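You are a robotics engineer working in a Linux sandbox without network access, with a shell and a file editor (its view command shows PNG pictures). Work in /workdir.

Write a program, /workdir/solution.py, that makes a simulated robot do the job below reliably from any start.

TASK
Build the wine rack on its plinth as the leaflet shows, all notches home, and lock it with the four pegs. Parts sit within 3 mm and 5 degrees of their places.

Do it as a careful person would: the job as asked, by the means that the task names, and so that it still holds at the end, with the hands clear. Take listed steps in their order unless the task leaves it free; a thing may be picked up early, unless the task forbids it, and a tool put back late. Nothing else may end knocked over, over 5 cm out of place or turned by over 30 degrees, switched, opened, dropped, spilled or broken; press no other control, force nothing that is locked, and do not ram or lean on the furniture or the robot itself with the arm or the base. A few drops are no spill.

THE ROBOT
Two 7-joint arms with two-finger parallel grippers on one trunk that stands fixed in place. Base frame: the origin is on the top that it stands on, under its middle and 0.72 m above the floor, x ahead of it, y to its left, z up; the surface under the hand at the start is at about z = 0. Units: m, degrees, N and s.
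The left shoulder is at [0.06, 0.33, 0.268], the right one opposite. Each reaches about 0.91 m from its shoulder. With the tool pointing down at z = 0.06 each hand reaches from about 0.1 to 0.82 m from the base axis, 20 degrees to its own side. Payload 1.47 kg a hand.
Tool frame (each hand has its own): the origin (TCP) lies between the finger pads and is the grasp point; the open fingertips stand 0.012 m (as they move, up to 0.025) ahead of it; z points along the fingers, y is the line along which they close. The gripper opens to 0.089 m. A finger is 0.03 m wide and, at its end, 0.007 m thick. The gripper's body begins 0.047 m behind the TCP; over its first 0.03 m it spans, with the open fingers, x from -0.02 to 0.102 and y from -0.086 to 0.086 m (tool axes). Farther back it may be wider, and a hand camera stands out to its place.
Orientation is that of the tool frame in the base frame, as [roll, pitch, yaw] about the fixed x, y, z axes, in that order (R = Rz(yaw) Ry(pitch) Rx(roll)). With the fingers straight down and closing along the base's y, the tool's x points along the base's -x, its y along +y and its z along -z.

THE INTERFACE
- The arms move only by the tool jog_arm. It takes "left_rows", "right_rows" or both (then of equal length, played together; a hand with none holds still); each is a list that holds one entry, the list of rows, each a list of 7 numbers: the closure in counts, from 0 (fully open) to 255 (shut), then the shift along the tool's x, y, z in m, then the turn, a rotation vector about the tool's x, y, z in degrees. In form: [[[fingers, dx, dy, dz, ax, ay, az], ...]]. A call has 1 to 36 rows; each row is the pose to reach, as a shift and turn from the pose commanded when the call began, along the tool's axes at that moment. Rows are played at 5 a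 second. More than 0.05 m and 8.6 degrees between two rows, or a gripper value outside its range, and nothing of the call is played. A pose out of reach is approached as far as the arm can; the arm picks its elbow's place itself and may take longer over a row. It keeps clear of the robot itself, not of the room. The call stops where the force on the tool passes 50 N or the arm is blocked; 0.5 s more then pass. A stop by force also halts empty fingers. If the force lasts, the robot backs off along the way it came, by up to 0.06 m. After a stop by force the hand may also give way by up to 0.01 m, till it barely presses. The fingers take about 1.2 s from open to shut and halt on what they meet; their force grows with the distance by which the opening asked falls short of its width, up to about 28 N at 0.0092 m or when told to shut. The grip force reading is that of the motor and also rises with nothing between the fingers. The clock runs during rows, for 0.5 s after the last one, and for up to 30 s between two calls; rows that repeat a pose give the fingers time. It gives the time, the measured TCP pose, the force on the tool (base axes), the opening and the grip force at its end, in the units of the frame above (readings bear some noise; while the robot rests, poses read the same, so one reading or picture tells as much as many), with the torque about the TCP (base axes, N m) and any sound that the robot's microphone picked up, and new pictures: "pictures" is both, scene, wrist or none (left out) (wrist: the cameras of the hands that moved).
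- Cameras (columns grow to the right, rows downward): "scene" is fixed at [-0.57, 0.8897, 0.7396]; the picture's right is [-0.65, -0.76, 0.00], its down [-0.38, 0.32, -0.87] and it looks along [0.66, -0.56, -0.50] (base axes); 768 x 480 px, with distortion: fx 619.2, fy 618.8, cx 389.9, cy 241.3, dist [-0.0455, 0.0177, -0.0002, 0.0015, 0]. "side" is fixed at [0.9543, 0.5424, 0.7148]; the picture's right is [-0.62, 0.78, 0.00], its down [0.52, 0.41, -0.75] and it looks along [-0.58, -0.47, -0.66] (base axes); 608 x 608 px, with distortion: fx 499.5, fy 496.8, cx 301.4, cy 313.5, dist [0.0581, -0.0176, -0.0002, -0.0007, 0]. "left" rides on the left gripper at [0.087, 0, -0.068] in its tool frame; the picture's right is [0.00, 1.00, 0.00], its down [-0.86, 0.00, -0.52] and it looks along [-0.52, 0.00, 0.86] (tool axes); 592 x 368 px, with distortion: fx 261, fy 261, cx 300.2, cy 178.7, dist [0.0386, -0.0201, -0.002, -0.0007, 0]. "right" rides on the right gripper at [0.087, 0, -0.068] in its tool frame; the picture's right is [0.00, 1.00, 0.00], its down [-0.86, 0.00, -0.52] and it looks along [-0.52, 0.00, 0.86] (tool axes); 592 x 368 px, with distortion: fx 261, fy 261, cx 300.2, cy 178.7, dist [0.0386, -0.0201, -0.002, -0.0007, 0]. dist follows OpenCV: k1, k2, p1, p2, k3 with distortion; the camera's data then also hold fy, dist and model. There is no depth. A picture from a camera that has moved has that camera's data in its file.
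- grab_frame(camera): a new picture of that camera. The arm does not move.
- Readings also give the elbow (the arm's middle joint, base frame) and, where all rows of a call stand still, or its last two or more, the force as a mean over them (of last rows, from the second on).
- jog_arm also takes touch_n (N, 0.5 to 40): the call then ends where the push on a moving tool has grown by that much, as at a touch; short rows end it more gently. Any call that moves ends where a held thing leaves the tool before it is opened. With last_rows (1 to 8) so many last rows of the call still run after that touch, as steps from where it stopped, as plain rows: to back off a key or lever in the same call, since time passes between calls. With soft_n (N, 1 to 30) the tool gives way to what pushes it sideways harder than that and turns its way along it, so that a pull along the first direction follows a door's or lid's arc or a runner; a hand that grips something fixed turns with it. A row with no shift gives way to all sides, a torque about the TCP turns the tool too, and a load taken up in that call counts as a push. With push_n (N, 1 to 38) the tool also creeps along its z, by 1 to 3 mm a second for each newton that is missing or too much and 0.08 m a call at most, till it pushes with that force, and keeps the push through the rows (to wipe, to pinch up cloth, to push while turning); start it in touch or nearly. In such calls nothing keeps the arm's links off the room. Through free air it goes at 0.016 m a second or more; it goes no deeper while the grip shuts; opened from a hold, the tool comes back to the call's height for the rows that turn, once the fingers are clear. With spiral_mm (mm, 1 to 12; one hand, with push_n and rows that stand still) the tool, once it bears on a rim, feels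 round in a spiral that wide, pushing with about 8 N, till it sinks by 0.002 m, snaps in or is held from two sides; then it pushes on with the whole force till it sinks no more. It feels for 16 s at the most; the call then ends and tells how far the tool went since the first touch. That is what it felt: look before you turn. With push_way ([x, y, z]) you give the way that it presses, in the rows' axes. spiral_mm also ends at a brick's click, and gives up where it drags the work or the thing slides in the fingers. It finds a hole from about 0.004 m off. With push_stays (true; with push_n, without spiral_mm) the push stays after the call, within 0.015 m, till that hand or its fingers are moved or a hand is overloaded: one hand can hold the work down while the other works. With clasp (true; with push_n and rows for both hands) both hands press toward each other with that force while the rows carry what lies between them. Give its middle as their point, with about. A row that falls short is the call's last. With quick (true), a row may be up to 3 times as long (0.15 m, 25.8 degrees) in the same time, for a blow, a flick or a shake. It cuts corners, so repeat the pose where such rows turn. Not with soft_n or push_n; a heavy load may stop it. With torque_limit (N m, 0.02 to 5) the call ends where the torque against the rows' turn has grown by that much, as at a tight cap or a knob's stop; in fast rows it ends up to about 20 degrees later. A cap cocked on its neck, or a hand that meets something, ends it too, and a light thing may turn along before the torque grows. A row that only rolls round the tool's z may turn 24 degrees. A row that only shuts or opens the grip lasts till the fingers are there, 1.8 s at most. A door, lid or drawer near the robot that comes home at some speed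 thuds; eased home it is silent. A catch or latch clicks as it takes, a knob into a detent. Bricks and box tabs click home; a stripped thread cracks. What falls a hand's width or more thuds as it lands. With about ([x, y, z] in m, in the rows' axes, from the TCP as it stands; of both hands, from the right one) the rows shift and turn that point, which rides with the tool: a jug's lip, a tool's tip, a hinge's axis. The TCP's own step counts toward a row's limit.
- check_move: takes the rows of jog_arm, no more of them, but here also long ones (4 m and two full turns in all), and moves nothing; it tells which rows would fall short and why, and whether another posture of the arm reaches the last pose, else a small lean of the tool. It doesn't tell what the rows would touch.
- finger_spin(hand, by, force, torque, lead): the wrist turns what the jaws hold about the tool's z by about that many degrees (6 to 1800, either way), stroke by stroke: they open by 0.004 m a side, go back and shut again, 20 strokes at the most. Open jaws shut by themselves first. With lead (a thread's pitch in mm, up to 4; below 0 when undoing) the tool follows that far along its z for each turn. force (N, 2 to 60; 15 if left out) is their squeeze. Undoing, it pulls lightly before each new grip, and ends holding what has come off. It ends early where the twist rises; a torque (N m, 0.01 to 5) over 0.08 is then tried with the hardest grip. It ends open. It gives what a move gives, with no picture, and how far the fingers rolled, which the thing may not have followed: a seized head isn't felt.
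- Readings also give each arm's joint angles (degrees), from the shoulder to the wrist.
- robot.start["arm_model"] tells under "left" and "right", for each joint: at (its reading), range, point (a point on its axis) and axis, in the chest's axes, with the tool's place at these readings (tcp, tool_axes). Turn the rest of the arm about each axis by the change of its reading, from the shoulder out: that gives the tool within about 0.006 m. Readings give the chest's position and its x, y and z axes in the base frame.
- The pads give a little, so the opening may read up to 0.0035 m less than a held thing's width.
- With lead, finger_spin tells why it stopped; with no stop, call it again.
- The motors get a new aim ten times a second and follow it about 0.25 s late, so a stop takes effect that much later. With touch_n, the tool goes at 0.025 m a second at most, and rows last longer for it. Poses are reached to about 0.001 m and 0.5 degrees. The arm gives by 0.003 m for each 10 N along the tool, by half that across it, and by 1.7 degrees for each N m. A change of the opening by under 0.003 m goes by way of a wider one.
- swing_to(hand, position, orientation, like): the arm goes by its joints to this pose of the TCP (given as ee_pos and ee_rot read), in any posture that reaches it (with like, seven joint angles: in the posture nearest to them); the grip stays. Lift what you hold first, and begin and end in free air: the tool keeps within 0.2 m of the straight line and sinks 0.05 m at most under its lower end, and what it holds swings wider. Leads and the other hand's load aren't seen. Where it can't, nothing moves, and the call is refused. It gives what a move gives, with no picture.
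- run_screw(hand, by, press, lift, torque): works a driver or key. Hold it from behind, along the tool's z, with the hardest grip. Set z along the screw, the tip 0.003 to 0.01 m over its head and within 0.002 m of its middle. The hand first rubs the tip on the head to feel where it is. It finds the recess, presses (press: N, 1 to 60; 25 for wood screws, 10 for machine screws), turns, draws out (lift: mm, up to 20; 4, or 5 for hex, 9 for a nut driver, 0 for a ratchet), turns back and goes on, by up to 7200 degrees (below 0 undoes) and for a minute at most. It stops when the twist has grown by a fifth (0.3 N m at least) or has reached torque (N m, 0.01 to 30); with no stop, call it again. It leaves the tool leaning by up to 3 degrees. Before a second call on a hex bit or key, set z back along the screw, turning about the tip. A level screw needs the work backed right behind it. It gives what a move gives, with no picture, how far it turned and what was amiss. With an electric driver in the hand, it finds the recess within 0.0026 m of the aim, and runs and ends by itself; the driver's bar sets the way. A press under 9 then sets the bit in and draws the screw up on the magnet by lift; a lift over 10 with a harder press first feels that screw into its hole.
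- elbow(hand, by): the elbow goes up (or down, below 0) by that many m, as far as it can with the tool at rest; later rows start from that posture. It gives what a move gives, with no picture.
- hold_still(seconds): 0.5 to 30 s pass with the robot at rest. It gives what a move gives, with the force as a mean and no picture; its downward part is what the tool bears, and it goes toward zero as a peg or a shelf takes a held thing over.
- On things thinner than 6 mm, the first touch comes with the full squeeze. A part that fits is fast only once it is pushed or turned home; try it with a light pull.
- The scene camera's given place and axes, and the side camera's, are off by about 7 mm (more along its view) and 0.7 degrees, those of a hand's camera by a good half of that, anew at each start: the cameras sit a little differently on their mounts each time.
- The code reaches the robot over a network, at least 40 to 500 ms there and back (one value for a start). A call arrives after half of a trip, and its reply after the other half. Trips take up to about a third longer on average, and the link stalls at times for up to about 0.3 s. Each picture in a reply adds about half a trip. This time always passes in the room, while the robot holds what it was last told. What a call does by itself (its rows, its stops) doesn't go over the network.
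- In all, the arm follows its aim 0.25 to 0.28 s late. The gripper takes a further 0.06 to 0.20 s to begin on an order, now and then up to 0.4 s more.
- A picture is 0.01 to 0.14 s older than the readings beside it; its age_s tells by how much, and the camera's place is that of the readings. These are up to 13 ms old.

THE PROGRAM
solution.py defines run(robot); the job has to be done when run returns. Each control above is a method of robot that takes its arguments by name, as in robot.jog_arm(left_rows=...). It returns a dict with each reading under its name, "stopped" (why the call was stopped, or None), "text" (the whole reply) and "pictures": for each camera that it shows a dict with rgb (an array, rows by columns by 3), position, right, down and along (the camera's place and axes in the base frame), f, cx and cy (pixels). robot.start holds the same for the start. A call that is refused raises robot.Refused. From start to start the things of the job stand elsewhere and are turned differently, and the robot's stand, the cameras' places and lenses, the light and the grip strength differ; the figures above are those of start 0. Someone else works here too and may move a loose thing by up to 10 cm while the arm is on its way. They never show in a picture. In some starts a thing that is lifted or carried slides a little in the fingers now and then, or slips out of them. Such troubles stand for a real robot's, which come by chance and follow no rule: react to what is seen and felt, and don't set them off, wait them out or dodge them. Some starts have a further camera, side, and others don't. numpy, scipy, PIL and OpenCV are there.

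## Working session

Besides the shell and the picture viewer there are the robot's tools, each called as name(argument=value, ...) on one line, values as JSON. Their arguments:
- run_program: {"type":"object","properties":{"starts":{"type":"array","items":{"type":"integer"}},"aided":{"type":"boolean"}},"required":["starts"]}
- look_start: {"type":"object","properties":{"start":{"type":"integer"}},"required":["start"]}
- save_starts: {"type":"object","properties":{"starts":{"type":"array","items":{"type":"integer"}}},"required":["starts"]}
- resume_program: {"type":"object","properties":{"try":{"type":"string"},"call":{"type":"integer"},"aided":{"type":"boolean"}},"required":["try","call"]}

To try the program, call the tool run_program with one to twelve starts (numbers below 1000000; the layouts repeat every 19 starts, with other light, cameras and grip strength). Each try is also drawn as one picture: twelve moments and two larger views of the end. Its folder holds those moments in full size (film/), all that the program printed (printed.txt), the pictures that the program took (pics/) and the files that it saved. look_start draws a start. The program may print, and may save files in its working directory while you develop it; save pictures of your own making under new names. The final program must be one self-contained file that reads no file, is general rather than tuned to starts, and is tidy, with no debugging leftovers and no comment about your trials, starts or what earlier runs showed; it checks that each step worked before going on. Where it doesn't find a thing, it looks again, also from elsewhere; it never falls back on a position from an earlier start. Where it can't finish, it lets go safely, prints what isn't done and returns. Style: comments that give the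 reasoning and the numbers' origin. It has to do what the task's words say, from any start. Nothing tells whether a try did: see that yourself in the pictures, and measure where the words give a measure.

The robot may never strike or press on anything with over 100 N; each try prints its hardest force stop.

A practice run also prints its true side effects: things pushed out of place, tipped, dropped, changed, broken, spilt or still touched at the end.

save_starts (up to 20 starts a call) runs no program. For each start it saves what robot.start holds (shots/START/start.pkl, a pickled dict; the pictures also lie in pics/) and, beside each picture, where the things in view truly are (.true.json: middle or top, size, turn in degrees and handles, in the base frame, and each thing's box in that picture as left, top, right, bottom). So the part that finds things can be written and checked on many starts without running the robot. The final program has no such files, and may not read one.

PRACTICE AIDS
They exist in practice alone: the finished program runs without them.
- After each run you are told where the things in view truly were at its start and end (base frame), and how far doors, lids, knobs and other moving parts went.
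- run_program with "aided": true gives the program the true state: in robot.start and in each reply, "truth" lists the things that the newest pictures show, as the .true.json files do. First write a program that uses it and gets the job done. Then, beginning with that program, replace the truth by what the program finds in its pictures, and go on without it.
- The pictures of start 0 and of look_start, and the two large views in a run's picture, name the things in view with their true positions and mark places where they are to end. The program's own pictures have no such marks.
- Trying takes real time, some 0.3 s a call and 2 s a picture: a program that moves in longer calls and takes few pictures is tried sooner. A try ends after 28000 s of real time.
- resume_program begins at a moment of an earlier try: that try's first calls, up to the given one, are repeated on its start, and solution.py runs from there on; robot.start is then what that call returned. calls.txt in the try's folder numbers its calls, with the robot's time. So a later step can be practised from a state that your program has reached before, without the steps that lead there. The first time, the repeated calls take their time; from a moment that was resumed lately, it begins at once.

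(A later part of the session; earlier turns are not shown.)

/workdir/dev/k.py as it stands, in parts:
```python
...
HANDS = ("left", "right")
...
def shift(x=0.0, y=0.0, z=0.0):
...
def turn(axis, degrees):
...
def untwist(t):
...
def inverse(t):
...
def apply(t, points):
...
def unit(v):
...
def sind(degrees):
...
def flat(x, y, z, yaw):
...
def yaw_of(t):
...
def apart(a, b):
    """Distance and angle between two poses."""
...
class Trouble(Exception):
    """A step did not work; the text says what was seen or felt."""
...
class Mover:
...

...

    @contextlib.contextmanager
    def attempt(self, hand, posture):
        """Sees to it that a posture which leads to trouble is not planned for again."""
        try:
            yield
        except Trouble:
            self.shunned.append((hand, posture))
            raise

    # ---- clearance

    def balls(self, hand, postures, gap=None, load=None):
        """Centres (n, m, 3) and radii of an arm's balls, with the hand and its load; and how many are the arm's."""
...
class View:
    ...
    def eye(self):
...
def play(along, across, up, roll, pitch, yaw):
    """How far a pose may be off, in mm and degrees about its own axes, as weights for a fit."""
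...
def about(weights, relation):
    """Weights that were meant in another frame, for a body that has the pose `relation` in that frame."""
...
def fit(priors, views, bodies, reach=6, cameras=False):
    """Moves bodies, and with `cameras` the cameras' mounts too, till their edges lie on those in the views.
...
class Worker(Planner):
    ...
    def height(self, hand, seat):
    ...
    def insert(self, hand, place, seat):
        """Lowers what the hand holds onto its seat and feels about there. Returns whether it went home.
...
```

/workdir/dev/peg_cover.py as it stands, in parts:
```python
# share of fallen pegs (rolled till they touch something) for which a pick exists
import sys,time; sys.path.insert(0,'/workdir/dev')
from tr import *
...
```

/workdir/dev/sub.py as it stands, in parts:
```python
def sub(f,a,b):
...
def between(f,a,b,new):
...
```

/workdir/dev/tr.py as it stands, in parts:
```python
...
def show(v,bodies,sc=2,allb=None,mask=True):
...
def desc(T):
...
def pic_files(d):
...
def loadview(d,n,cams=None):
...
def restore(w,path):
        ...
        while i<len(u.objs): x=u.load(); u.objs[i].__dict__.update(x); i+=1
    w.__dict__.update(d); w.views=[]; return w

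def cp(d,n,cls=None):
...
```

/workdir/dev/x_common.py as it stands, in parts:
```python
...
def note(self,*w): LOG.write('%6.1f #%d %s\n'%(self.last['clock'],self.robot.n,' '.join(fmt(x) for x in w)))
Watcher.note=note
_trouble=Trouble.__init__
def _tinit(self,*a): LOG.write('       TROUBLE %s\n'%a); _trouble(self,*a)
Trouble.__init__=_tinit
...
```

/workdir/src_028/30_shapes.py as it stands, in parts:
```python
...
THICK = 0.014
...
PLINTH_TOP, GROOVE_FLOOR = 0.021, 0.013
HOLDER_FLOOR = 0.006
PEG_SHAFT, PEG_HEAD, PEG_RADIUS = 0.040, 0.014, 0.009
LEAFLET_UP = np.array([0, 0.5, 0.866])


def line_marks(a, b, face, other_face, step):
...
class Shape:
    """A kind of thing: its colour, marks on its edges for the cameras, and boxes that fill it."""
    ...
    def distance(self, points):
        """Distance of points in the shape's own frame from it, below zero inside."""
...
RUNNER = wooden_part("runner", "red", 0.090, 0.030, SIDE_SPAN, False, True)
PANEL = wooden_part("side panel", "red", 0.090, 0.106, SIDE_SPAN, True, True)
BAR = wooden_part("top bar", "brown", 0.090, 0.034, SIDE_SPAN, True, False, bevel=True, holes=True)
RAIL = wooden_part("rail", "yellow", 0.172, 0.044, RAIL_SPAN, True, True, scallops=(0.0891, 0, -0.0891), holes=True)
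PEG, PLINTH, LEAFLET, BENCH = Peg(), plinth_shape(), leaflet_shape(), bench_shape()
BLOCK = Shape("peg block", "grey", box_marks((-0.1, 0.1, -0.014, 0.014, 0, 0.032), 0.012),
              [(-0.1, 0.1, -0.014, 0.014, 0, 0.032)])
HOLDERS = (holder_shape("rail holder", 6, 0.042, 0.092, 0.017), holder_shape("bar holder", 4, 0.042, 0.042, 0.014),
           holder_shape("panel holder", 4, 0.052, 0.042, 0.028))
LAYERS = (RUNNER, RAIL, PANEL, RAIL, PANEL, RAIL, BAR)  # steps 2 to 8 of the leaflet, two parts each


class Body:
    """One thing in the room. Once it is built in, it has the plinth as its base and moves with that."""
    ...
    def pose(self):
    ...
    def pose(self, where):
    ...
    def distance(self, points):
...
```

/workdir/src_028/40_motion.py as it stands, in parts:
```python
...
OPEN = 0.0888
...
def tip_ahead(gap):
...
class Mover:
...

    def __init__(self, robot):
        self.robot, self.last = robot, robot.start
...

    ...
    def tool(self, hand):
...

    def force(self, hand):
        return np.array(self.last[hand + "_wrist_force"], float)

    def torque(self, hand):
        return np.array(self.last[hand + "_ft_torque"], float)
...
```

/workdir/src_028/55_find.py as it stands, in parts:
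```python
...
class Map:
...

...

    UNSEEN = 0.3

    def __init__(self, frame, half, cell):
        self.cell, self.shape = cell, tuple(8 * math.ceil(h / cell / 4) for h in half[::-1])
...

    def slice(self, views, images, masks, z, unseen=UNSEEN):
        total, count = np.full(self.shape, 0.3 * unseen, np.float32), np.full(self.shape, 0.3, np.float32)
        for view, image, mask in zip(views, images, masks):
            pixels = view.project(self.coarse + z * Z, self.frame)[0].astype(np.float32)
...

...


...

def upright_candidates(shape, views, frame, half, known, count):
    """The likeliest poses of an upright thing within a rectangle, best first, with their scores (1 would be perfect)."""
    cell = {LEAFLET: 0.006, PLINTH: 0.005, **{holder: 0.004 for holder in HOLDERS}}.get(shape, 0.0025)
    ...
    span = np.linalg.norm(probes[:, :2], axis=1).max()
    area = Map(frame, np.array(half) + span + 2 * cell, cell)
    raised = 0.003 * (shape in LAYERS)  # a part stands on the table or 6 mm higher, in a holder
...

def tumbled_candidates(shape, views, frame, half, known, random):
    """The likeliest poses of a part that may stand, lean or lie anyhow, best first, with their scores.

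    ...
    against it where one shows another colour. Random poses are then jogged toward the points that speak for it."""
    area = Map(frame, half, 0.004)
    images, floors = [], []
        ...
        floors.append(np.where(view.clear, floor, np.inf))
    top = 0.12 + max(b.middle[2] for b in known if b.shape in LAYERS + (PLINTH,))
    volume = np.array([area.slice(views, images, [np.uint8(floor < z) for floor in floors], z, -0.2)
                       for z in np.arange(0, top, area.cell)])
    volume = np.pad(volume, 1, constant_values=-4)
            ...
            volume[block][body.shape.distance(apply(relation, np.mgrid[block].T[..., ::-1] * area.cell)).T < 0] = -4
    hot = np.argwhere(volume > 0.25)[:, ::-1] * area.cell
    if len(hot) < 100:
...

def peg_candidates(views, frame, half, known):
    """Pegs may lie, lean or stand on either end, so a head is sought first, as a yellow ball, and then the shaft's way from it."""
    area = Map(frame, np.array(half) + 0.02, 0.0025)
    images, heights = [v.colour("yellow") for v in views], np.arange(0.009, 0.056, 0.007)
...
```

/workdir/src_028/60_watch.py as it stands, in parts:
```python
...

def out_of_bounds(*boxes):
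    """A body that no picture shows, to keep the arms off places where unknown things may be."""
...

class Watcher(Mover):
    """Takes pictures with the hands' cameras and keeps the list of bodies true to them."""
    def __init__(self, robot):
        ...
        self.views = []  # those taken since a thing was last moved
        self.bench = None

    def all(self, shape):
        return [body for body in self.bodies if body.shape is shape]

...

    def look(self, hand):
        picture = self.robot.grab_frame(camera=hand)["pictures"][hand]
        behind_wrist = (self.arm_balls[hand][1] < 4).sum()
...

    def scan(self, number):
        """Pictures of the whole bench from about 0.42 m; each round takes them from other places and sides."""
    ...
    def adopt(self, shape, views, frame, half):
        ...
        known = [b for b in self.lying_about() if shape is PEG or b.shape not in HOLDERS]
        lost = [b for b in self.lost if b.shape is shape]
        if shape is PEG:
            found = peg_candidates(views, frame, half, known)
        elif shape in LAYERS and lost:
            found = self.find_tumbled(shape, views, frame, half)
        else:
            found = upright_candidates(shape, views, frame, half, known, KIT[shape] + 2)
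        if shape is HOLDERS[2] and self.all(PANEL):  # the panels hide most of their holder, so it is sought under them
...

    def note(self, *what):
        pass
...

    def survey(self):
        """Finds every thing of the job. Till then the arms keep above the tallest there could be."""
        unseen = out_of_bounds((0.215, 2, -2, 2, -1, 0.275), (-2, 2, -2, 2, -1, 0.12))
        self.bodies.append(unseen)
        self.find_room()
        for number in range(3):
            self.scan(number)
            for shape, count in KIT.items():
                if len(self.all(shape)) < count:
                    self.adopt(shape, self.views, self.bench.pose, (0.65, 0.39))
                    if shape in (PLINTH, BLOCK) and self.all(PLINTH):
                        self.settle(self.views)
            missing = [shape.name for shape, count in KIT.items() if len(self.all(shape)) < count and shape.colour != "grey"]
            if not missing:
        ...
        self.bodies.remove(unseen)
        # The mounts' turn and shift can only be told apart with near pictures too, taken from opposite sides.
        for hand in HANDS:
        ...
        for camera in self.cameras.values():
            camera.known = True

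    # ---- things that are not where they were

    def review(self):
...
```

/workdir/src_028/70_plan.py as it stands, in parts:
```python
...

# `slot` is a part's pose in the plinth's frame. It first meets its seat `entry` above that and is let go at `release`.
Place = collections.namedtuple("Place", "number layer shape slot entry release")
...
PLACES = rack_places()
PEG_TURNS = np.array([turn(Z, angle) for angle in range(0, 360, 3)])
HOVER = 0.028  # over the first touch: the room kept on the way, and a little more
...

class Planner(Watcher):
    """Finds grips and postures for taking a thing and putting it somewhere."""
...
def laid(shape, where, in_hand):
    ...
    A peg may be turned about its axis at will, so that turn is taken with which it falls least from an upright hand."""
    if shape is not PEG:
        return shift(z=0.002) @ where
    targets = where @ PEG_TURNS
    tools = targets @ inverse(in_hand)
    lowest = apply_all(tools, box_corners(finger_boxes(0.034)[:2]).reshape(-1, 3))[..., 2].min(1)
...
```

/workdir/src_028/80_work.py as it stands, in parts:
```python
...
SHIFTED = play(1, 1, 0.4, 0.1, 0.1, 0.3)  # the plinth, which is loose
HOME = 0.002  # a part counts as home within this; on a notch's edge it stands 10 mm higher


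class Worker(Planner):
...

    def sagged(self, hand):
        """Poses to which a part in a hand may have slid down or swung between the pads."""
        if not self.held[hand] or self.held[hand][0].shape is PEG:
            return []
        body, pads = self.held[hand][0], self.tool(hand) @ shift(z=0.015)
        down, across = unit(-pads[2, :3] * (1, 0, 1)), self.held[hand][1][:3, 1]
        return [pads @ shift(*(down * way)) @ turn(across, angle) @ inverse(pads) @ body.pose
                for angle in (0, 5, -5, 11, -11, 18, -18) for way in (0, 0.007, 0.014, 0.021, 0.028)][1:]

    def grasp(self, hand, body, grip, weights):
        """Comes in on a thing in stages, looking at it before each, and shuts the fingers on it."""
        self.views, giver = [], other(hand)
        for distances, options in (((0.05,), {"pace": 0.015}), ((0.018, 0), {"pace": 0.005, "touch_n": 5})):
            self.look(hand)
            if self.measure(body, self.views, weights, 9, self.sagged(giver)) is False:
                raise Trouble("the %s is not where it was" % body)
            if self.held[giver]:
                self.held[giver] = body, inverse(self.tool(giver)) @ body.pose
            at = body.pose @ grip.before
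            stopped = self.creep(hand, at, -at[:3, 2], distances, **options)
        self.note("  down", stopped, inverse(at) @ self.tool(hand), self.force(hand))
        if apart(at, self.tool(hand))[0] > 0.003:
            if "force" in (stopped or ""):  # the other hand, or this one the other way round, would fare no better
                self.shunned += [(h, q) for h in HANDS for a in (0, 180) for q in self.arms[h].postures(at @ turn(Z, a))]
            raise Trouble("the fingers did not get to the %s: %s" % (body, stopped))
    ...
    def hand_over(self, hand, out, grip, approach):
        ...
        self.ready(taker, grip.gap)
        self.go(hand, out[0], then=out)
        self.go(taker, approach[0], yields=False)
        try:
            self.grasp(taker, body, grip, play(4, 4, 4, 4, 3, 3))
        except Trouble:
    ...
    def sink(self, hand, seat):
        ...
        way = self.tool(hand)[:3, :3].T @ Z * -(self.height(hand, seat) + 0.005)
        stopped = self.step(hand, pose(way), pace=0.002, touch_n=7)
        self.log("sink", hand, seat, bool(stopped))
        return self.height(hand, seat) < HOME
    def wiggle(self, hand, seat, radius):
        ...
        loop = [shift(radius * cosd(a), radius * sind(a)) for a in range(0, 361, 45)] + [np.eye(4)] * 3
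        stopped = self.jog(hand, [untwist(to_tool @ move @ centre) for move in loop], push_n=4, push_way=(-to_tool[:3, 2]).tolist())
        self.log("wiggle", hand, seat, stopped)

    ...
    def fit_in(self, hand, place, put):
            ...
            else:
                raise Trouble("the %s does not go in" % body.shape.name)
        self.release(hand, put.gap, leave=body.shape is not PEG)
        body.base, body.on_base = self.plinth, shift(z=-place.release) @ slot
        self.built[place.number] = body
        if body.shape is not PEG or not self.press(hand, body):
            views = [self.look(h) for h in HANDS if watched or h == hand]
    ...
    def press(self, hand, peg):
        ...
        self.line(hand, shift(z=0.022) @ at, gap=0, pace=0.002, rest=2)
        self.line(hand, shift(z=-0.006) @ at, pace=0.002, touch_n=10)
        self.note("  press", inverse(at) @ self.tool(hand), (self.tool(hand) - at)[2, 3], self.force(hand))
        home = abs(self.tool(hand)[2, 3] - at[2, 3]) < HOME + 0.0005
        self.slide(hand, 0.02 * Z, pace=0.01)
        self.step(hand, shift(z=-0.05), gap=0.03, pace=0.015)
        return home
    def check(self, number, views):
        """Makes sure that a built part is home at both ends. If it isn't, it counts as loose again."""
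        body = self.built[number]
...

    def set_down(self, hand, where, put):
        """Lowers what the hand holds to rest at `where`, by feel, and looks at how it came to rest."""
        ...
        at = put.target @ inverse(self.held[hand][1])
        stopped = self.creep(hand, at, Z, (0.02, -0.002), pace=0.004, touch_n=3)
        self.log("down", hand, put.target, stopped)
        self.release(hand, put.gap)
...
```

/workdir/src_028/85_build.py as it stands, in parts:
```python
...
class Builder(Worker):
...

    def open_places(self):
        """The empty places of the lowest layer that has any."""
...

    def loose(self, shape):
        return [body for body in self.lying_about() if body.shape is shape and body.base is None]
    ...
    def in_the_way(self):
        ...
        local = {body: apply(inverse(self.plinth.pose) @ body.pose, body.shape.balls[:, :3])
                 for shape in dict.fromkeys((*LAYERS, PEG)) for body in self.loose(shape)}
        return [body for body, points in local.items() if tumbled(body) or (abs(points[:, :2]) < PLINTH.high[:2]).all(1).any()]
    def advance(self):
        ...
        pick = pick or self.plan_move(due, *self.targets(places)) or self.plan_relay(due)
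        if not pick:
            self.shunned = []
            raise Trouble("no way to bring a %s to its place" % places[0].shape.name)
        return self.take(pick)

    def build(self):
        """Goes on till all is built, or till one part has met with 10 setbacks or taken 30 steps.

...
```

View /workdir/v/a.png

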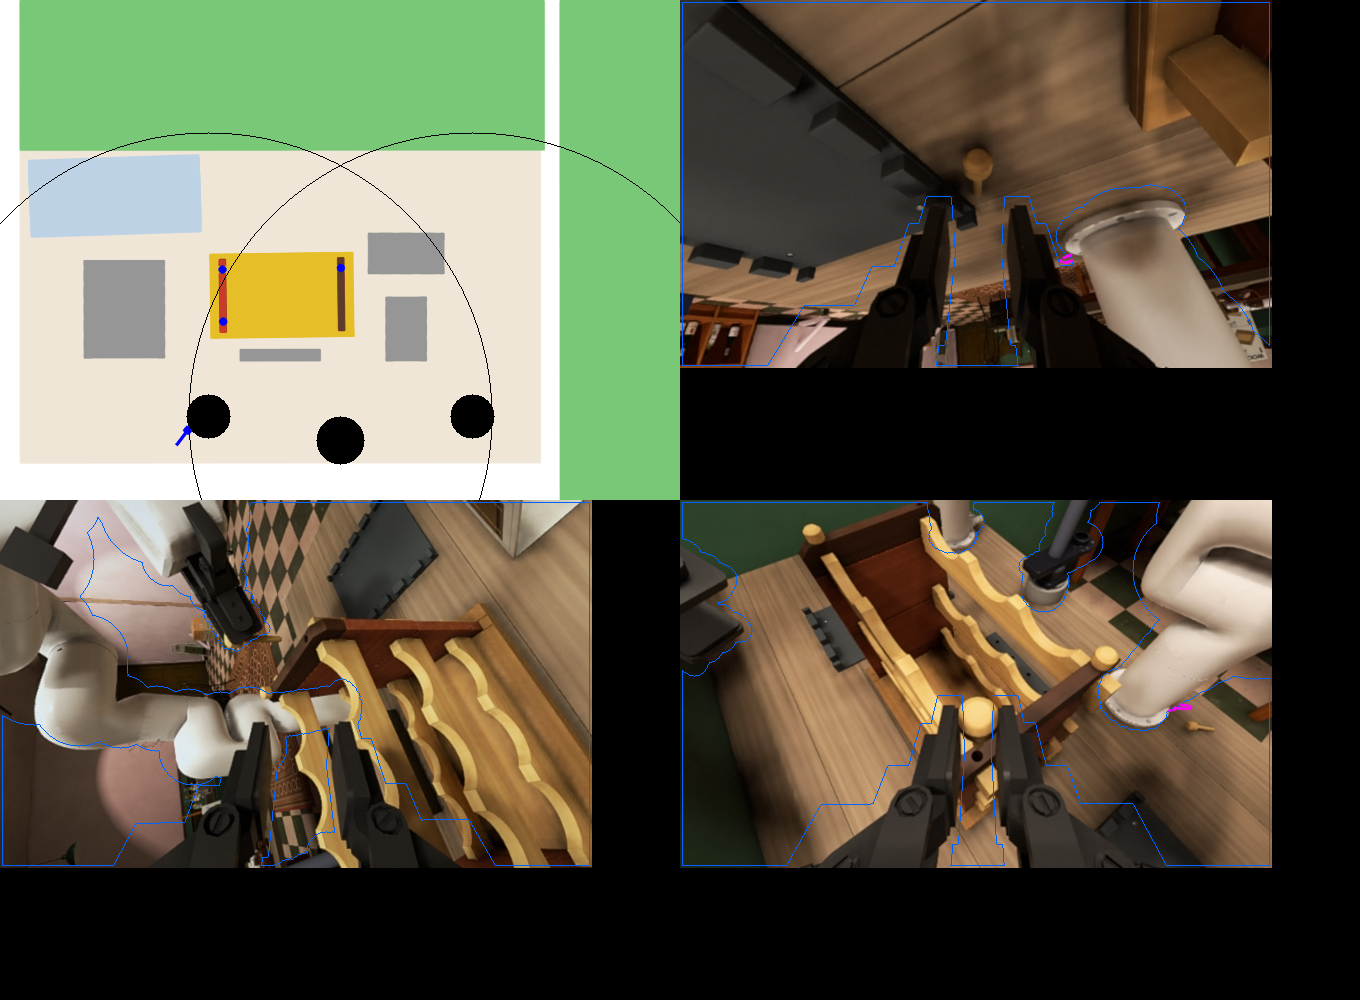

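```bash
cd /workdir; cat dev/sub.py; cp -r src src_029; cat > /tmp/e.py <<'E'
import sys; sys.path.insert(0,'/workdir/dev')
from sub import *
# ---- find: bench constant, prior weight
sub('30_shapes.py','LEAFLET_UP = np.array([0, 0.5, 0.866])\n','LEAFLET_UP = np.array([0, 0.5, 0.866])\nBENCH_HALF = np.array([0.65, 0.39])\n')
sub('55_find.py','''    UNSEEN = 0.3

''','')
sub('55_find.py','''    def slice(self, views, images, masks, z, unseen=UNSEEN):
        total, count = np.full(self.shape, 0.3 * unseen, np.float32), np.full(self.shape, 0.3, np.float32)
''','''    def slice(self, views, images, masks, z, unseen=0.3, doubt=0.3):
        """The mean of the images at a height. The value for what is `unseen` counts as much as `doubt` pictures."""
        total, count = np.full(self.shape, doubt * unseen, np.float32), np.full(self.shape, doubt, np.float32)
''')
sub('55_find.py','def upright_candidates(shape, views, frame, half, known, count):\n    """The likeliest poses of an upright thing within a rectangle,','def upright_candidates(shape, views, bench, known, count):\n    """The likeliest poses of an upright thing on the bench,')
sub('55_find.py','Map(frame, np.array(half) + span + 2 * cell, cell)','Map(bench, BENCH_HALF + span + 2 * cell, cell)')
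sub('55_find.py','def tumbled_candidates(shape, views, frame, half, known, random):','def tumbled_candidates(shape, views, bench, known, random):')
sub('55_find.py','area = Map(frame, half, 0.004)','area = Map(bench, BENCH_HALF, 0.004)')
sub('55_find.py','''    volume = np.array([area.slice(views, images, [np.uint8(floor < z) for floor in floors], z, -0.2)
''','''    # One picture alone says little: the colour that it shows may be anywhere along the ray, even on the floor.
    volume = np.array([area.slice(views, images, [np.uint8(floor < z) for floor in floors], z, -0.2, 1.5)
''')
sub('55_find.py','hot = np.argwhere(volume > 0.25)','hot = np.argwhere(volume > 0.3)')
sub('55_find.py','top = 0.12 + max(b.middle[2] for b in known if b.shape in LAYERS + (PLINTH,))','top = 0.13 + max([PLINTH_TOP] + [b.pose[2, 3] + b.shape.high[2] for b in known if b.base])')
sub('55_find.py','def peg_candidates(views, frame, half, known):','def peg_candidates(views, bench, known):')
sub('55_find.py','Map(frame, np.array(half) + 0.02, 0.0025)','Map(bench, BENCH_HALF + 0.02, 0.0025)')

# ---- watch
between('60_watch.py','def out_of_bounds(*boxes):','class Watcher(Mover):','''def beyond_doubt(match):
    """Whether a fit shows a thing that might as well be elsewhere. Wrong poses get a share of up to 0.5."""
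    return match.share > 0.55 and match.weakest > 0.4 and match.count >= 80


''')
sub('60_watch.py','''        self.bench = None

''','''        self.bench = None
        self.rounds = 0  # of pictures over the whole bench

''')
sub('60_watch.py','''    def look(self, hand):
''','''    @contextlib.contextmanager
    def keeping_off(self, where, boxes):
        """Adds a body that no picture shows, to keep the arms off places where unknown things may be."""
        unseen = Body(Shape("unseen", None, [], boxes), where)
        self.bodies.append(unseen)
        try:
            yield unseen
        finally:
            self.bodies.remove(unseen)

    def look(self, hand):
''')
between('60_watch.py','    def scan(self, number):','    def note(self, *what):','''    def scan(self):
        """Pictures of the whole bench from about 0.42 m; each round takes them from other places and sides."""
        number, self.rounds = self.rounds, self.rounds + 1
        step = 0.09 * sind(125 * number)
        spots = [apply(self.bench.pose, (x + step, y * (-1) ** i + step / 2, 0))
                 for i, x in enumerate((-0.46, -0.16, 0.14, 0.44)) for y in (-0.19, 0.13)]
        for i, spot in enumerate(spots):
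            self.look_at(spot, 0.44, (60, -60, 150)[(i + number) % (3 if number else 2)])

    def missing(self, shape):
        return KIT[shape] - len(self.all(shape))

    def adopt(self, shape):
        """Adds the missing things of a kind that the latest views show. Returns places where more of them may be."""
        known = [b for b in self.lying_about() if shape is PEG or b.shape not in HOLDERS]
        if shape is PEG:
            found = peg_candidates(self.views, self.bench.pose, known)
        else:
            found = upright_candidates(shape, self.views, self.bench.pose, known, KIT[shape] + 2)
        if shape is HOLDERS[2] and self.all(PANEL):  # the panels hide most of their holder, so it is sought under them
            middle = np.mean([panel.middle for panel in self.all(PANEL)], 0)
            found.append((flat(*middle[:2], 0, yaw_of(self.all(PANEL)[0].pose) + 90), 0.3))
        # Real things score 0.45 or more and 0.6 of their marks find an edge; holders are dark and mostly covered.
        least_score, least_share = (0.2, 0.35) if shape in HOLDERS + (LEAFLET,) else (0.35, 0.58 if shape is PEG else 0.45)
        leads = []
        for where, score in sorted(found, key=lambda c: -c[1]):
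            body = Body(shape, where)
            if not self.missing(shape) or score < 0.2 or self.overlaps(body):
                continue
            first = shape is PLINTH and not any(camera.known for camera in self.cameras.values())
            reach = 5 if shape in LAYERS else 9
            share, count, _ = fit({body: (where, freedom(shape))}, self.views, known + [self.bench], reach, first)[body]
            self.note("found", body, score, share, count)
            if score >= least_score and share > least_share and count >= 30 and not self.overlaps(body):
                self.bodies.append(body)
            else:
                leads.append(body.middle)
        return leads

''')
between('60_watch.py','    def survey(self):','        # The mounts\' turn and shift','''    def survey(self):
        """Finds every thing of the job. Till then the arms keep above the tallest there could be."""
        with self.keeping_off(np.eye(4), [(0.215, 2, -2, 2, -1, 0.275), (-2, 2, -2, 2, -1, 0.12)]):
            self.find_room()
            while self.rounds < 3 and any(self.missing(shape) for shape in KIT if shape.colour != "grey"):
                self.scan()
                for shape in filter(self.missing, KIT):
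                    self.adopt(shape)
                    if shape in (PLINTH, BLOCK) and self.all(PLINTH):
                        self.settle(self.views)
        if self.missing(LEAFLET) or self.missing(PLINTH):
            raise Trouble("the plinth or the leaflet was not found")
''')
sub('60_watch.py','''            camera.known = True

''','''            camera.known = True
        self.lost = [Body(shape, self.plinth.pose) for shape in {*LAYERS, PEG} for _ in range(self.missing(shape))]

''')
s=open('/workdir/src/60_watch.py').read()
s=s[:s.index('    # ---- things that are not where they were')].rstrip()+'\n'
open('/workdir/src/60_watch.py','w').write(s)
E
python3 /tmp/e.py; tail -22 src/60_watch.py
```

```text
def sub(f,a,b):
    f='/workdir/src/'+f if not f.startswith('dev') else '/workdir/'+f
    s=open(f).read(); assert s.count(a)==1,(f,a,s.count(a)); open(f,'w').write(s.replace(a,b))
def between(f,a,b,new):
    f='/workdir/src/'+f if not f.startswith('dev') else '/workdir/'+f
    s=open(f).read(); assert s.count(a)==1,(f,a,s.count(a)); i=s.index(a); j=s.index(b,i+1) if b else len(s); open(f,'w').write(s[:i]+new+s[j:])
    def survey(self):
        """Finds every thing of the job. Till then the arms keep above the tallest there could be."""
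        with self.keeping_off(np.eye(4), [(0.215, 2, -2, 2, -1, 0.275), (-2, 2, -2, 2, -1, 0.12)]):
            self.find_room()
            while self.rounds < 3 and any(self.missing(shape) for shape in KIT if shape.colour != "grey"):
                self.scan()
                for shape in filter(self.missing, KIT):
                    self.adopt(shape)
                    if shape in (PLINTH, BLOCK) and self.all(PLINTH):
                        self.settle(self.views)
        if self.missing(LEAFLET) or self.missing(PLINTH):
            raise Trouble("the plinth or the leaflet was not found")
        # The mounts' turn and shift can only be told apart with near pictures too, taken from opposite sides.
        for hand in HANDS:
            ends = [apply(self.plinth.pose, (s * 0.12, 0, PLINTH_TOP)) for s in (-1, 1)]
            end = min(ends, key=lambda point: np.linalg.norm(point - self.arms[hand].shoulder))
            for roll, tilts in ((80, (0, 20, 35, 50)), (-100, (0, 20, 35, 50)), (180, (35, 50))):
                self.look_at(end, 0.21, roll, tilts, [hand])
        self.settle(self.views)
        for camera in self.cameras.values():
            camera.known = True
        self.lost = [Body(shape, self.plinth.pose) for shape in {*LAYERS, PEG} for _ in range(self.missing(shape))]
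```

```bash
cd /workdir; cat > src/65_search.py <<'E'


# ---------------------------------------------------------------- things that are not where they were

IN_RACK = play(2, 2, 8, 2, 3, 1)  # a part that is over its place, home or not
HOME = 0.002  # a part counts as home within this; on a notch's edge it stands 10 mm higher


def off_home(body, planned):
    """How far either end of a part is over or under where it should be, less the 0.5 mm that pictures are good to."""
    return abs(apply(inverse(planned) @ body.pose, np.outer((-1, 1), body.shape.high * X))[:, 2]).max() - 0.0005


class Searcher(Watcher):
    """Keeps count of what is built in, and finds again what has fallen or been moved."""

    def __init__(self, robot):
        super().__init__(robot)
        self.built = {}  # number of a place: the body in it

    def open_places(self):
        """The empty places of the lowest layer that has any."""
        empty = [place for place in PLACES if place.number not in self.built]
        return [place for place in empty if place.layer == empty[0].layer]

    def build_in(self, body, number, slot):
        body.base, body.on_base = self.plinth, slot
        self.built[number] = body

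    def take_out(self, number):
        """Gives up as lost a built part that is out of its place, and all that rest on it."""
        for n in [n for n in self.built if n == number or PLACES[n].layer > PLACES[number].layer]:
            body = self.built.pop(n)
            body.base, body.pose = None, body.pose
            self.lose(body)

    def review(self):
        """Fits the loose things to the latest views, and gives up as lost those that should show there and don't."""
        for body in self.lying_about():
            if body.base is None and body.shape in PARTS + (PLINTH,):
                before, weights = body.pose, FLAT if body.shape is PLINTH else resting(body)
                share, count, weakest = self.best_fit(body, [before], self.views, weights, 4)
                self.note("  review", body, share, count, weakest, inverse(before) @ body.pose)
                if count < 60:
                    body.pose = before
                elif share < 0.4 or weakest < 0.2:
                    body.pose = before
                    self.lose(body)

    def review_rack(self):
        """The same for the built parts, which a falling or jammed one may have knocked or pulled out."""
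        for number, body in sorted(self.built.items()):
            planned = body.pose
            match = self.best_fit(body, [planned], self.views, IN_RACK, 9)
            off, body.pose = off_home(body, planned), planned
            self.note("  rack", number, *match, off * 1000)
            if match.count > 150 and (match.share < 0.35 or off > 2 * HOME):
                return self.take_out(number)
        return None

    def fell_home(self, body):
        """Whether a lost thing shows in an open place, into which it has slipped. It then counts as built in."""
        for place in self.open_places():
            if place.shape is body.shape:
                seat = self.plinth.pose @ place.slot
                probe = Body(body.shape, seat)
                match = self.best_fit(probe, [seat], self.views, IN_RACK, 5)
                self.note("  fell home?", place.number, *match, inverse(seat) @ probe.pose)
                if beyond_doubt(match) and off_home(probe, seat) < HOME:
                    self.build_in(body, place.number, place.slot)
                    return True
        return False

    def whereabouts(self, body):
        """Poses from which to fit a lost board: the last one known, then those that the latest views suggest."""
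        last = body.pose
        yield last
        if body.shape is PLINTH:  # it is alike from both ends, but what is built on it may not be
            for where, _ in upright_candidates(PLINTH, self.views, self.bench.pose, self.lying_about(), 3):
                yield min((where, where @ turn(Z, 180)), key=lambda t: apart(t, last)[1])
        else:
            found = tumbled_candidates(body.shape, self.views, self.bench.pose, self.visible(), self.random)
            yield from (where for where, score in found if score > 0.1)

    def find_again(self, body):
        """Whether the latest views show a lost part, however it lies, or the plinth. It is then given that pose."""
        last, shape = body.pose, body.shape
        match = self.best_fit(body, self.whereabouts(body), self.views, FLAT if shape is PLINTH else ANYHOW, 9)
        self.note("again", shape.name, *match, body.pose)
        if shape is PLINTH:  # a part that is out of place on it spoils the share
            found = match.share > 0.45 and match.weakest > 0.35
        else:
            found = beyond_doubt(match) and not self.overlaps(body) and self.way_up(body)
        if not found:
            body.pose = last
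        return found

    def way_up(self, body):
        """Turns a part's pose over if the latest views show it the other way up. Returns whether they can tell."""
        poses = body.pose, body.pose @ shift(z=body.shape.high[2]) @ turn(X, 180)
        if body.shape is PANEL:  # it has no top or bottom
            body.pose = max(poses, key=lambda where: where[2, 2])
            return True
        # Most edges fit either way up. Of the telling ones, 0.65 find an edge the right way up and 0.3 the wrong.
        shares = [self.best_fit(Body(body.shape.telling, where), [where], self.views, SEATED, 3).share for where in poses]
        self.note("  way up", shares)
        body.pose = poses[np.argmax(shares)]
        return max(shares) > 0.5

    def take_stock(self):
        """Finds in the latest views what is lost, and what else has moved. Returns places where a peg may be."""
        tried, leads = [], []
        while any(body not in tried for body in self.lost):
            for body in sorted((b for b in self.lost if b not in tried), key=lambda b: b.shape is not PLINTH):
                tried.append(body)
                if self.fell_home(body) or body.shape is not PEG and self.find_again(body):
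                    self.lost.remove(body)
                    self.bodies.append(body)
            if any(body.shape is PEG for body in self.lost):
                leads = self.adopt(PEG)
            self.review()
            if not self.lost:  # else a lost thing may be what hides a built one
                self.review_rack()
        return leads

    def hiding_places(self):
        """Boxes in the plinth's frame that hold the lost things: a part may stand on the bench or on the rack, and
        the rack may have been moved by 0.1 m."""
        top = max([PLINTH_TOP] + [body.pose[2, 3] + body.shape.high[2] for body in self.built.values()])
        boxes = [(-2, 2, -2, 2, -1, PANEL.high[2] + HOLDER_FLOOR)]
        for shape in {body.shape for body in self.lost} - {PEG}:
            x, y = PLINTH.high[:2] + (0.1 if shape is PLINTH else 0.03)
            boxes.append((-x, x, -y, y, 0, top + shape.high[2]))
        return boxes

    def look_around(self, point, unseen):
        """Takes views of a place from above and from four sides, as far as the arms reach. The fingers come down to
        0.15 m over the point that is looked at, so that is raised till they are clear of what is unseen."""
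        points = point + np.outer(np.arange(0, 0.4, 0.01), Z)
        point = points[np.argmax(unseen.distance(points + 0.15 * Z) > 0.03)]
        self.look_at(point, 0.38, skip=self.lying_about())
        for heading in np.arange(0, 360, 90) + 35 * (self.rounds - 1):
            self.look_at(point, 0.36, 0, (38, 25), skip=self.lying_about(), headings=[heading + a for a in (0, 25, -25)])

    def search(self):
        """Looks for the lost things: around where they were last known, then all over the bench, and closely where
        they turn up or might be."""
        for hand in HANDS:
            self.withdraw(hand)
            if not self.held[hand] and self.clearance(hand, self.joints(hand), OPEN, idle=True)[0] > 0.005:
                self.step(hand, gap=OPEN)  # out of the picture's middle
        self.views, sought, visited, leads, first_round = [], [], [], [], self.rounds
        while len(visited) < 7:
            sought += [body for body in self.lost if body not in sought]
            places = [body.middle * (1, 1, 0) + 0.03 * Z for body in self.lost]
            places += [body.middle for body in sought if body in self.bodies]
            if self.lost and self.rounds > first_round:
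                places += leads[:2]
            places = [place for place in places if all(np.linalg.norm((place - seen)[:2]) > 0.14 for seen in visited)]
            if not places and (not self.lost or self.rounds >= first_round + 3):
                break
            with self.keeping_off(self.plinth.pose, self.hiding_places()) as unseen:
                for hand in HANDS * 3:
                    self.withdraw(hand)
                if places:
                    visited.append(places[0])
                    self.look_around(places[0], unseen)
                else:
                    self.scan()
            leads = self.take_stock()
        if self.lost:
            names = ", ".join(body.shape.name for body in self.lost)
            self.lost = [body for body in self.lost if body.shape is not PEG]  # it is sought again when it is due
            raise Trouble("not found: " + names)
E
cat > /tmp/e.py <<'E'
import sys; sys.path.insert(0,'/workdir/dev')
from sub import *
s=open('/workdir/src/70_plan.py').read()
i=s.index("# `slot` is a part's pose"); j=s.index('PEG_TURNS =')
block=s[i:j]
open('/workdir/src/70_plan.py','w').write(s[:i]+s[j:])
sub('30_shapes.py','''two parts each

''','''two parts each
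PARTS = (RUNNER, RAIL, PANEL, BAR, PEG)

'''+block+'\n')
sub('70_plan.py','class Planner(Watcher):','class Planner(Searcher):')
sub('60_watch.py','for shape in {*LAYERS, PEG} for','for shape in PARTS for')
between('60_watch.py','''            first = shape is PLINTH and not any''','''    def note(self''','''            if score >= least_score:
                first = shape is PLINTH and not any(camera.known for camera in self.cameras.values())
                reach = 5 if shape in LAYERS else 9
                share, count, _ = fit({body: (where, freedom(shape))}, self.views, known + [self.bench], reach, first)[body]
                self.note("found", body, score, share, count)
                if share > least_share and count >= 30 and not self.overlaps(body):
                    self.lost = [b for b in self.lost if b is not next((c for c in self.lost if c.shape is shape), None)]
                    self.bodies.append(body)
                    continue
            leads.append(body.middle)
        return leads

''')
sub('60_watch.py','''                    self.lost = [b for b in self.lost if b is not next((c for c in self.lost if c.shape is shape), None)]
                    self.bodies.append(body)
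''','''                    lost = [b for b in self.lost if b.shape is shape]
                    if lost:  # it stays the same body, with what is known of it
                        nearest = min(lost, key=lambda b: np.linalg.norm(b.middle - body.middle))
                        nearest.pose, body = body.pose, nearest
                        self.lost.remove(body)
                    self.bodies.append(body)
''')
# ---- work
sub('80_work.py','HOME = 0.002  # a part counts as home within this; on a notch\'s edge it stands 10 mm higher\n','')
between('80_work.py','''    def __init__(self, robot):''','''    def grasp(self''','''    def sagged(self, hand):
        """Poses to which a part in a hand may have slid down or swung between the pads, about where they grip it."""
        if not self.held[hand] or self.held[hand][0].shape is PEG:
            return []
        body, in_hand = self.held[hand]
        face = np.array(list(itertools.product(np.linspace(-PAD, PAD, 11), [0], tip_ahead(THICK) - np.linspace(0, 0.03, 11))))
        off = body.shape.distance(apply(inverse(in_hand), face))
        pads = self.tool(hand) @ shift(*face[off <= max(off.min(), 0)].mean(0))
        down = unit(-pads[2, :3] * (1, 0, 1))
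        moves = [shift(*(down * way)) @ turn(in_hand[:3, 1], angle)
                 for angle in (0, 5, -5, 11, -11, 18, -18) for way in (0, 0.007, 0.014, 0.021, 0.028)][1:]
        if by_lug(body.shape, in_hand):  # the part's weight has a long lever on so small a patch
            moves = [turn(Y, side * angle) for angle in range(7, 78, 7) for side in (1, -1)] + moves
        return [pads @ move @ inverse(pads) @ body.pose for move in moves]

    def still_held(self, hand):
        """Whether a hand's own camera shows a part that hangs by a lug held as before. It notes the new hold."""
        body, in_hand = self.held[hand]
        view = self.look(hand)
        self.measure(body, [view], about(BY_LUG, in_hand), 12, self.sagged(hand))
        self.held[hand] = body, inverse(view.tool) @ body.pose
        return apart(in_hand, self.held[hand][1])[1] < 8

''')
sub('80_work.py','''        self.go(hand, out[0], then=out)
''','''        self.go(hand, out[0], then=out)
        if by_lug(body.shape, self.held[hand][1]) and not self.still_held(hand):
            raise Trouble("the %s has swung in the fingers" % body.shape.name)
''')
sub('80_work.py','''        stopped = self.step(hand, pose(way), pace=0.002, touch_n=7)
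        self.log("sink", hand, seat, bool(stopped))''','''        self.step(hand, pose(way), pace=0.002, touch_n=7)
        self.log("sink", hand, seat, bool(self.last["stopped"]))''')
sub('80_work.py','''        stopped = self.jog(hand, [untwist(to_tool @ move @ centre) for move in loop], push_n=4, push_way=(-to_tool[:3, 2]).tolist())
        self.log("wiggle", hand, seat, stopped)''','''        self.jog(hand, [untwist(to_tool @ move @ centre) for move in loop], push_n=4, push_way=(-to_tool[:3, 2]).tolist())
        self.log("wiggle", hand, seat, self.last["stopped"])''')
sub('80_work.py','''        stopped = self.creep(hand, at, Z, (0.02, -0.002), pace=0.004, touch_n=3)
        self.log("down", hand, put.target, stopped)''','''        self.creep(hand, at, Z, (0.02, -0.002), pace=0.004, touch_n=3)
        self.log("down", hand, put.target, self.last["stopped"])''')
sub('80_work.py','''            else:
                raise Trouble("the %s does not go in" % body.shape.name)
''','''            else:
                self.lose(self.plinth)  # so that the rack gets a good look
                raise Trouble("the %s does not go in" % body.shape.name)
''')
sub('80_work.py','''        body.base, body.on_base = self.plinth, shift(z=-place.release) @ slot
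        self.built[place.number] = body
''','''        self.build_in(body, place.number, shift(z=-place.release) @ slot)
''')
sub('80_work.py','''        self.line(hand, shift(z=-0.006) @ at, pace=0.002, touch_n=10)
        self.note("  press", inverse(at) @ self.tool(hand), (self.tool(hand) - at)[2, 3], self.force(hand))
''','''        self.line(hand, shift(z=-0.006) @ at, pace=0.002, touch_n=10)
        self.note("  press", inverse(at) @ self.tool(hand), (self.tool(hand) - at)[2, 3], self.force(hand))
        if self.tool(hand)[2, 3] - at[2, 3] > HOME:  # a tight one gets up to 25 N
            self.line(hand, shift(z=-0.008) @ at, pace=0.002, touch_n=15)
''')
between('80_work.py','''        """Makes sure that a built part is home at both ends.''','''    def set_down''','''        """Makes sure that a built part is home at both ends."""
        body = self.built[number]
        planned = body.pose
        if not self.measure(body, views, IN_RACK, 12) or off_home(body, planned) > HOME:
            self.take_out(number)
            raise Trouble("the %s is not home" % body)
        body.pose = planned

''')
sub('40_motion.py','''    def force(self, hand):
        return np.array(self.last[hand + "_wrist_force"], float)

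''','')
sub('dev/x_common.py','Watcher.note=note\n','Watcher.note=note\nMover.force=lambda self,hand: np.array(self.last[hand+"_wrist_force"],float)\n')
sub('dev/x_common.py',"w.__dict__.update(d); w.views=[]; return w","w.__dict__.update(d); w.views=[]; w.rounds=d.get('rounds',1); return w")
sub('dev/tr.py',"w.__dict__.update(d); w.views=[]; return w","w.__dict__.update(d); w.views=[]; w.rounds=d.get('rounds',1); return w")
# ---- build
between('85_build.py','    def open_places(self):','    def loose(self','')
sub('85_build.py','for shape in dict.fromkeys((*LAYERS, PEG)) for body','for shape in PARTS for body')
sub('85_build.py','''        if not pick:
            self.shunned = []
            raise Trouble("no way''','''        if not pick:
            if not self.shunned:  # with no posture ruled out, the things may not be where they are thought to be
                for body in due:
                    self.lose(body)
                self.lost += [Body(places[0].shape, self.plinth.pose)] * (not due)
            self.shunned = []
            raise Trouble("no way''')
between('70_plan.py','''    if shape is not PEG:
        return shift(z=0.002) @ where''','''    tools = targets''','''    targets = where @ (PEG_TURNS if shape is PEG else PEG_TURNS[:1])
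''')
E
python3 /tmp/e.py; bash dev/build.sh; python3 -c "
import sys; sys.path.insert(0,'dev'); import k"; grep -n "def laid" -A16 src/70_plan.py; sed -n '/^LAYERS/,/^class Body/p' src/30_shapes.py
```

```text
354:def laid(shape, where, in_hand):
355-    """The pose in which a thing is let go to rest at `where`: 2 mm higher, or as much as keeps the pads off the table.
356-
357-    A peg may be turned about its axis at will, so that turn is taken with which it falls least from an upright hand."""
358-    targets = where @ (PEG_TURNS if shape is PEG else PEG_TURNS[:1])
359-    tools = targets @ inverse(in_hand)
360-    lowest = apply_all(tools, box_corners(finger_boxes(0.034)[:2]).reshape(-1, 3))[..., 2].min(1)
361-    falls = np.maximum(0.003 - lowest, 0.002)
362-    best = np.argmin(falls + 0.03 * tools[:, 2, 2])
363-    return shift(z=min(falls[best], 0.015)) @ targets[best]
364-
365-
366-def strain(q):
367-    """How awkward a posture is: elbow stretched or folded, forearm rolled, wrist straight, last joint near its end."""
368-    return max(45 - q[3], q[3] - 150, 0) / 10 + abs(q[4]) / 90 + max(35 - abs(q[5]), 0) / 15 + max(abs(q[6]) - 140, 0) / 20
LAYERS = (RUNNER, RAIL, PANEL, RAIL, PANEL, RAIL, BAR)  # steps 2 to 8 of the leaflet, two parts each
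PARTS = (RUNNER, RAIL, PANEL, BAR, PEG)

# `slot` is a part's pose in the plinth's frame. It first meets its seat `entry` above that and is let go at `release`.
Place = collections.namedtuple("Place", "number layer shape slot entry release")


def rack_places():
    """All places in the leaflet's order. Each joint takes up the depth of two notches."""
    places, z = [], GROOVE_FLOOR
    for layer, shape in enumerate(LAYERS):
        slots = [flat(0, s * SIDE_SPAN, z, 0) if shape is RAIL else flat(s * RAIL_SPAN, 0, z, 90) for s in (-1, 1)]
        places += [(layer, shape, slot, 2 * NOTCH_DEPTH if layer else PLINTH_TOP - z, 0.0) for slot in slots]
        z += shape.high[2] - 2 * NOTCH_DEPTH
    # A peg is let go 16 mm short of home, when it is through the bar and the pads are still clear of that.
    places += [(len(LAYERS), PEG, slot @ shift(s * SIDE_SPAN, 0, BAR.high[2]), PEG_SHAFT, 0.016) for slot in slots for s in (-1, 1)]
    return [Place(number, *place) for number, place in enumerate(places)]


PLACES = rack_places()


class Body:
```

```bash
cd /workdir; cat > dev/replay_search.py <<'E'
# replay_search.py RUN... : new take_stock on the stored views of each search
import sys,os,time; sys.path.insert(0,'/workdir/dev')
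from tr import *
def fmt(x):
    if isinstance(x,np.ndarray): return desc(x) if x.shape==(4,4) else np.array2string(x,precision=3,suppress_small=True)
    if isinstance(x,(float,np.floating)): return '%.2f'%x
    if isinstance(x,(tuple,list)): return '['+' '.join(fmt(a) for a in x)+']'
    return str(x)
k.Watcher.note=lambda s,*w: print('    ',' '.join(fmt(x) for x in w))
for run in sys.argv[1:]:
    only=None
    if ':' in run: run,only=run.split(':'); only=int(only)
    ns=sorted(int(f[:-4]) for f in os.listdir(f'runs/{run}/cp')); vs=sorted(pic_files('runs/'+run))
    for n,m in zip(ns,ns[1:]):
        if only and n!=only: continue
        w=cp(run,n)
        if not w.lost: continue
        mine=[v for v in vs if n<v<=m][:int(os.environ.get('NV',5))]
        w.views=[loadview('runs/'+run,v,w.cameras) for v in mine]
        print('==',run,n,len(w.built),[str(b) for b in w.lost],len(mine),'views',flush=True)
        t=time.time(); w.take_stock(); print('   ->',len(w.built),[str(b) for b in w.lost],'%.0fs'%(time.time()-t),flush=True)
E
(python3 dev/replay_search.py 028_start76 028_start77 028_start79 028_start81 028_start82 028_start83 > /tmp/r1.txt 2>&1 &) ; timeout 570 python3 dev/replay_search.py 028_start85 028_start87 028_start88 028_start90 028_start91 028_start92 > /tmp/r2.txt 2>&1; wc -l /tmp/r?.txt; grep -h -c "^==" /tmp/r?.txt; tail -3 /tmp/r1.txt /tmp/r2.txt
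```

```text
   777 /tmp/r1.txt
   992 /tmp/r2.txt
  1769 total
29
39tail: option used in invalid context -- 3
```

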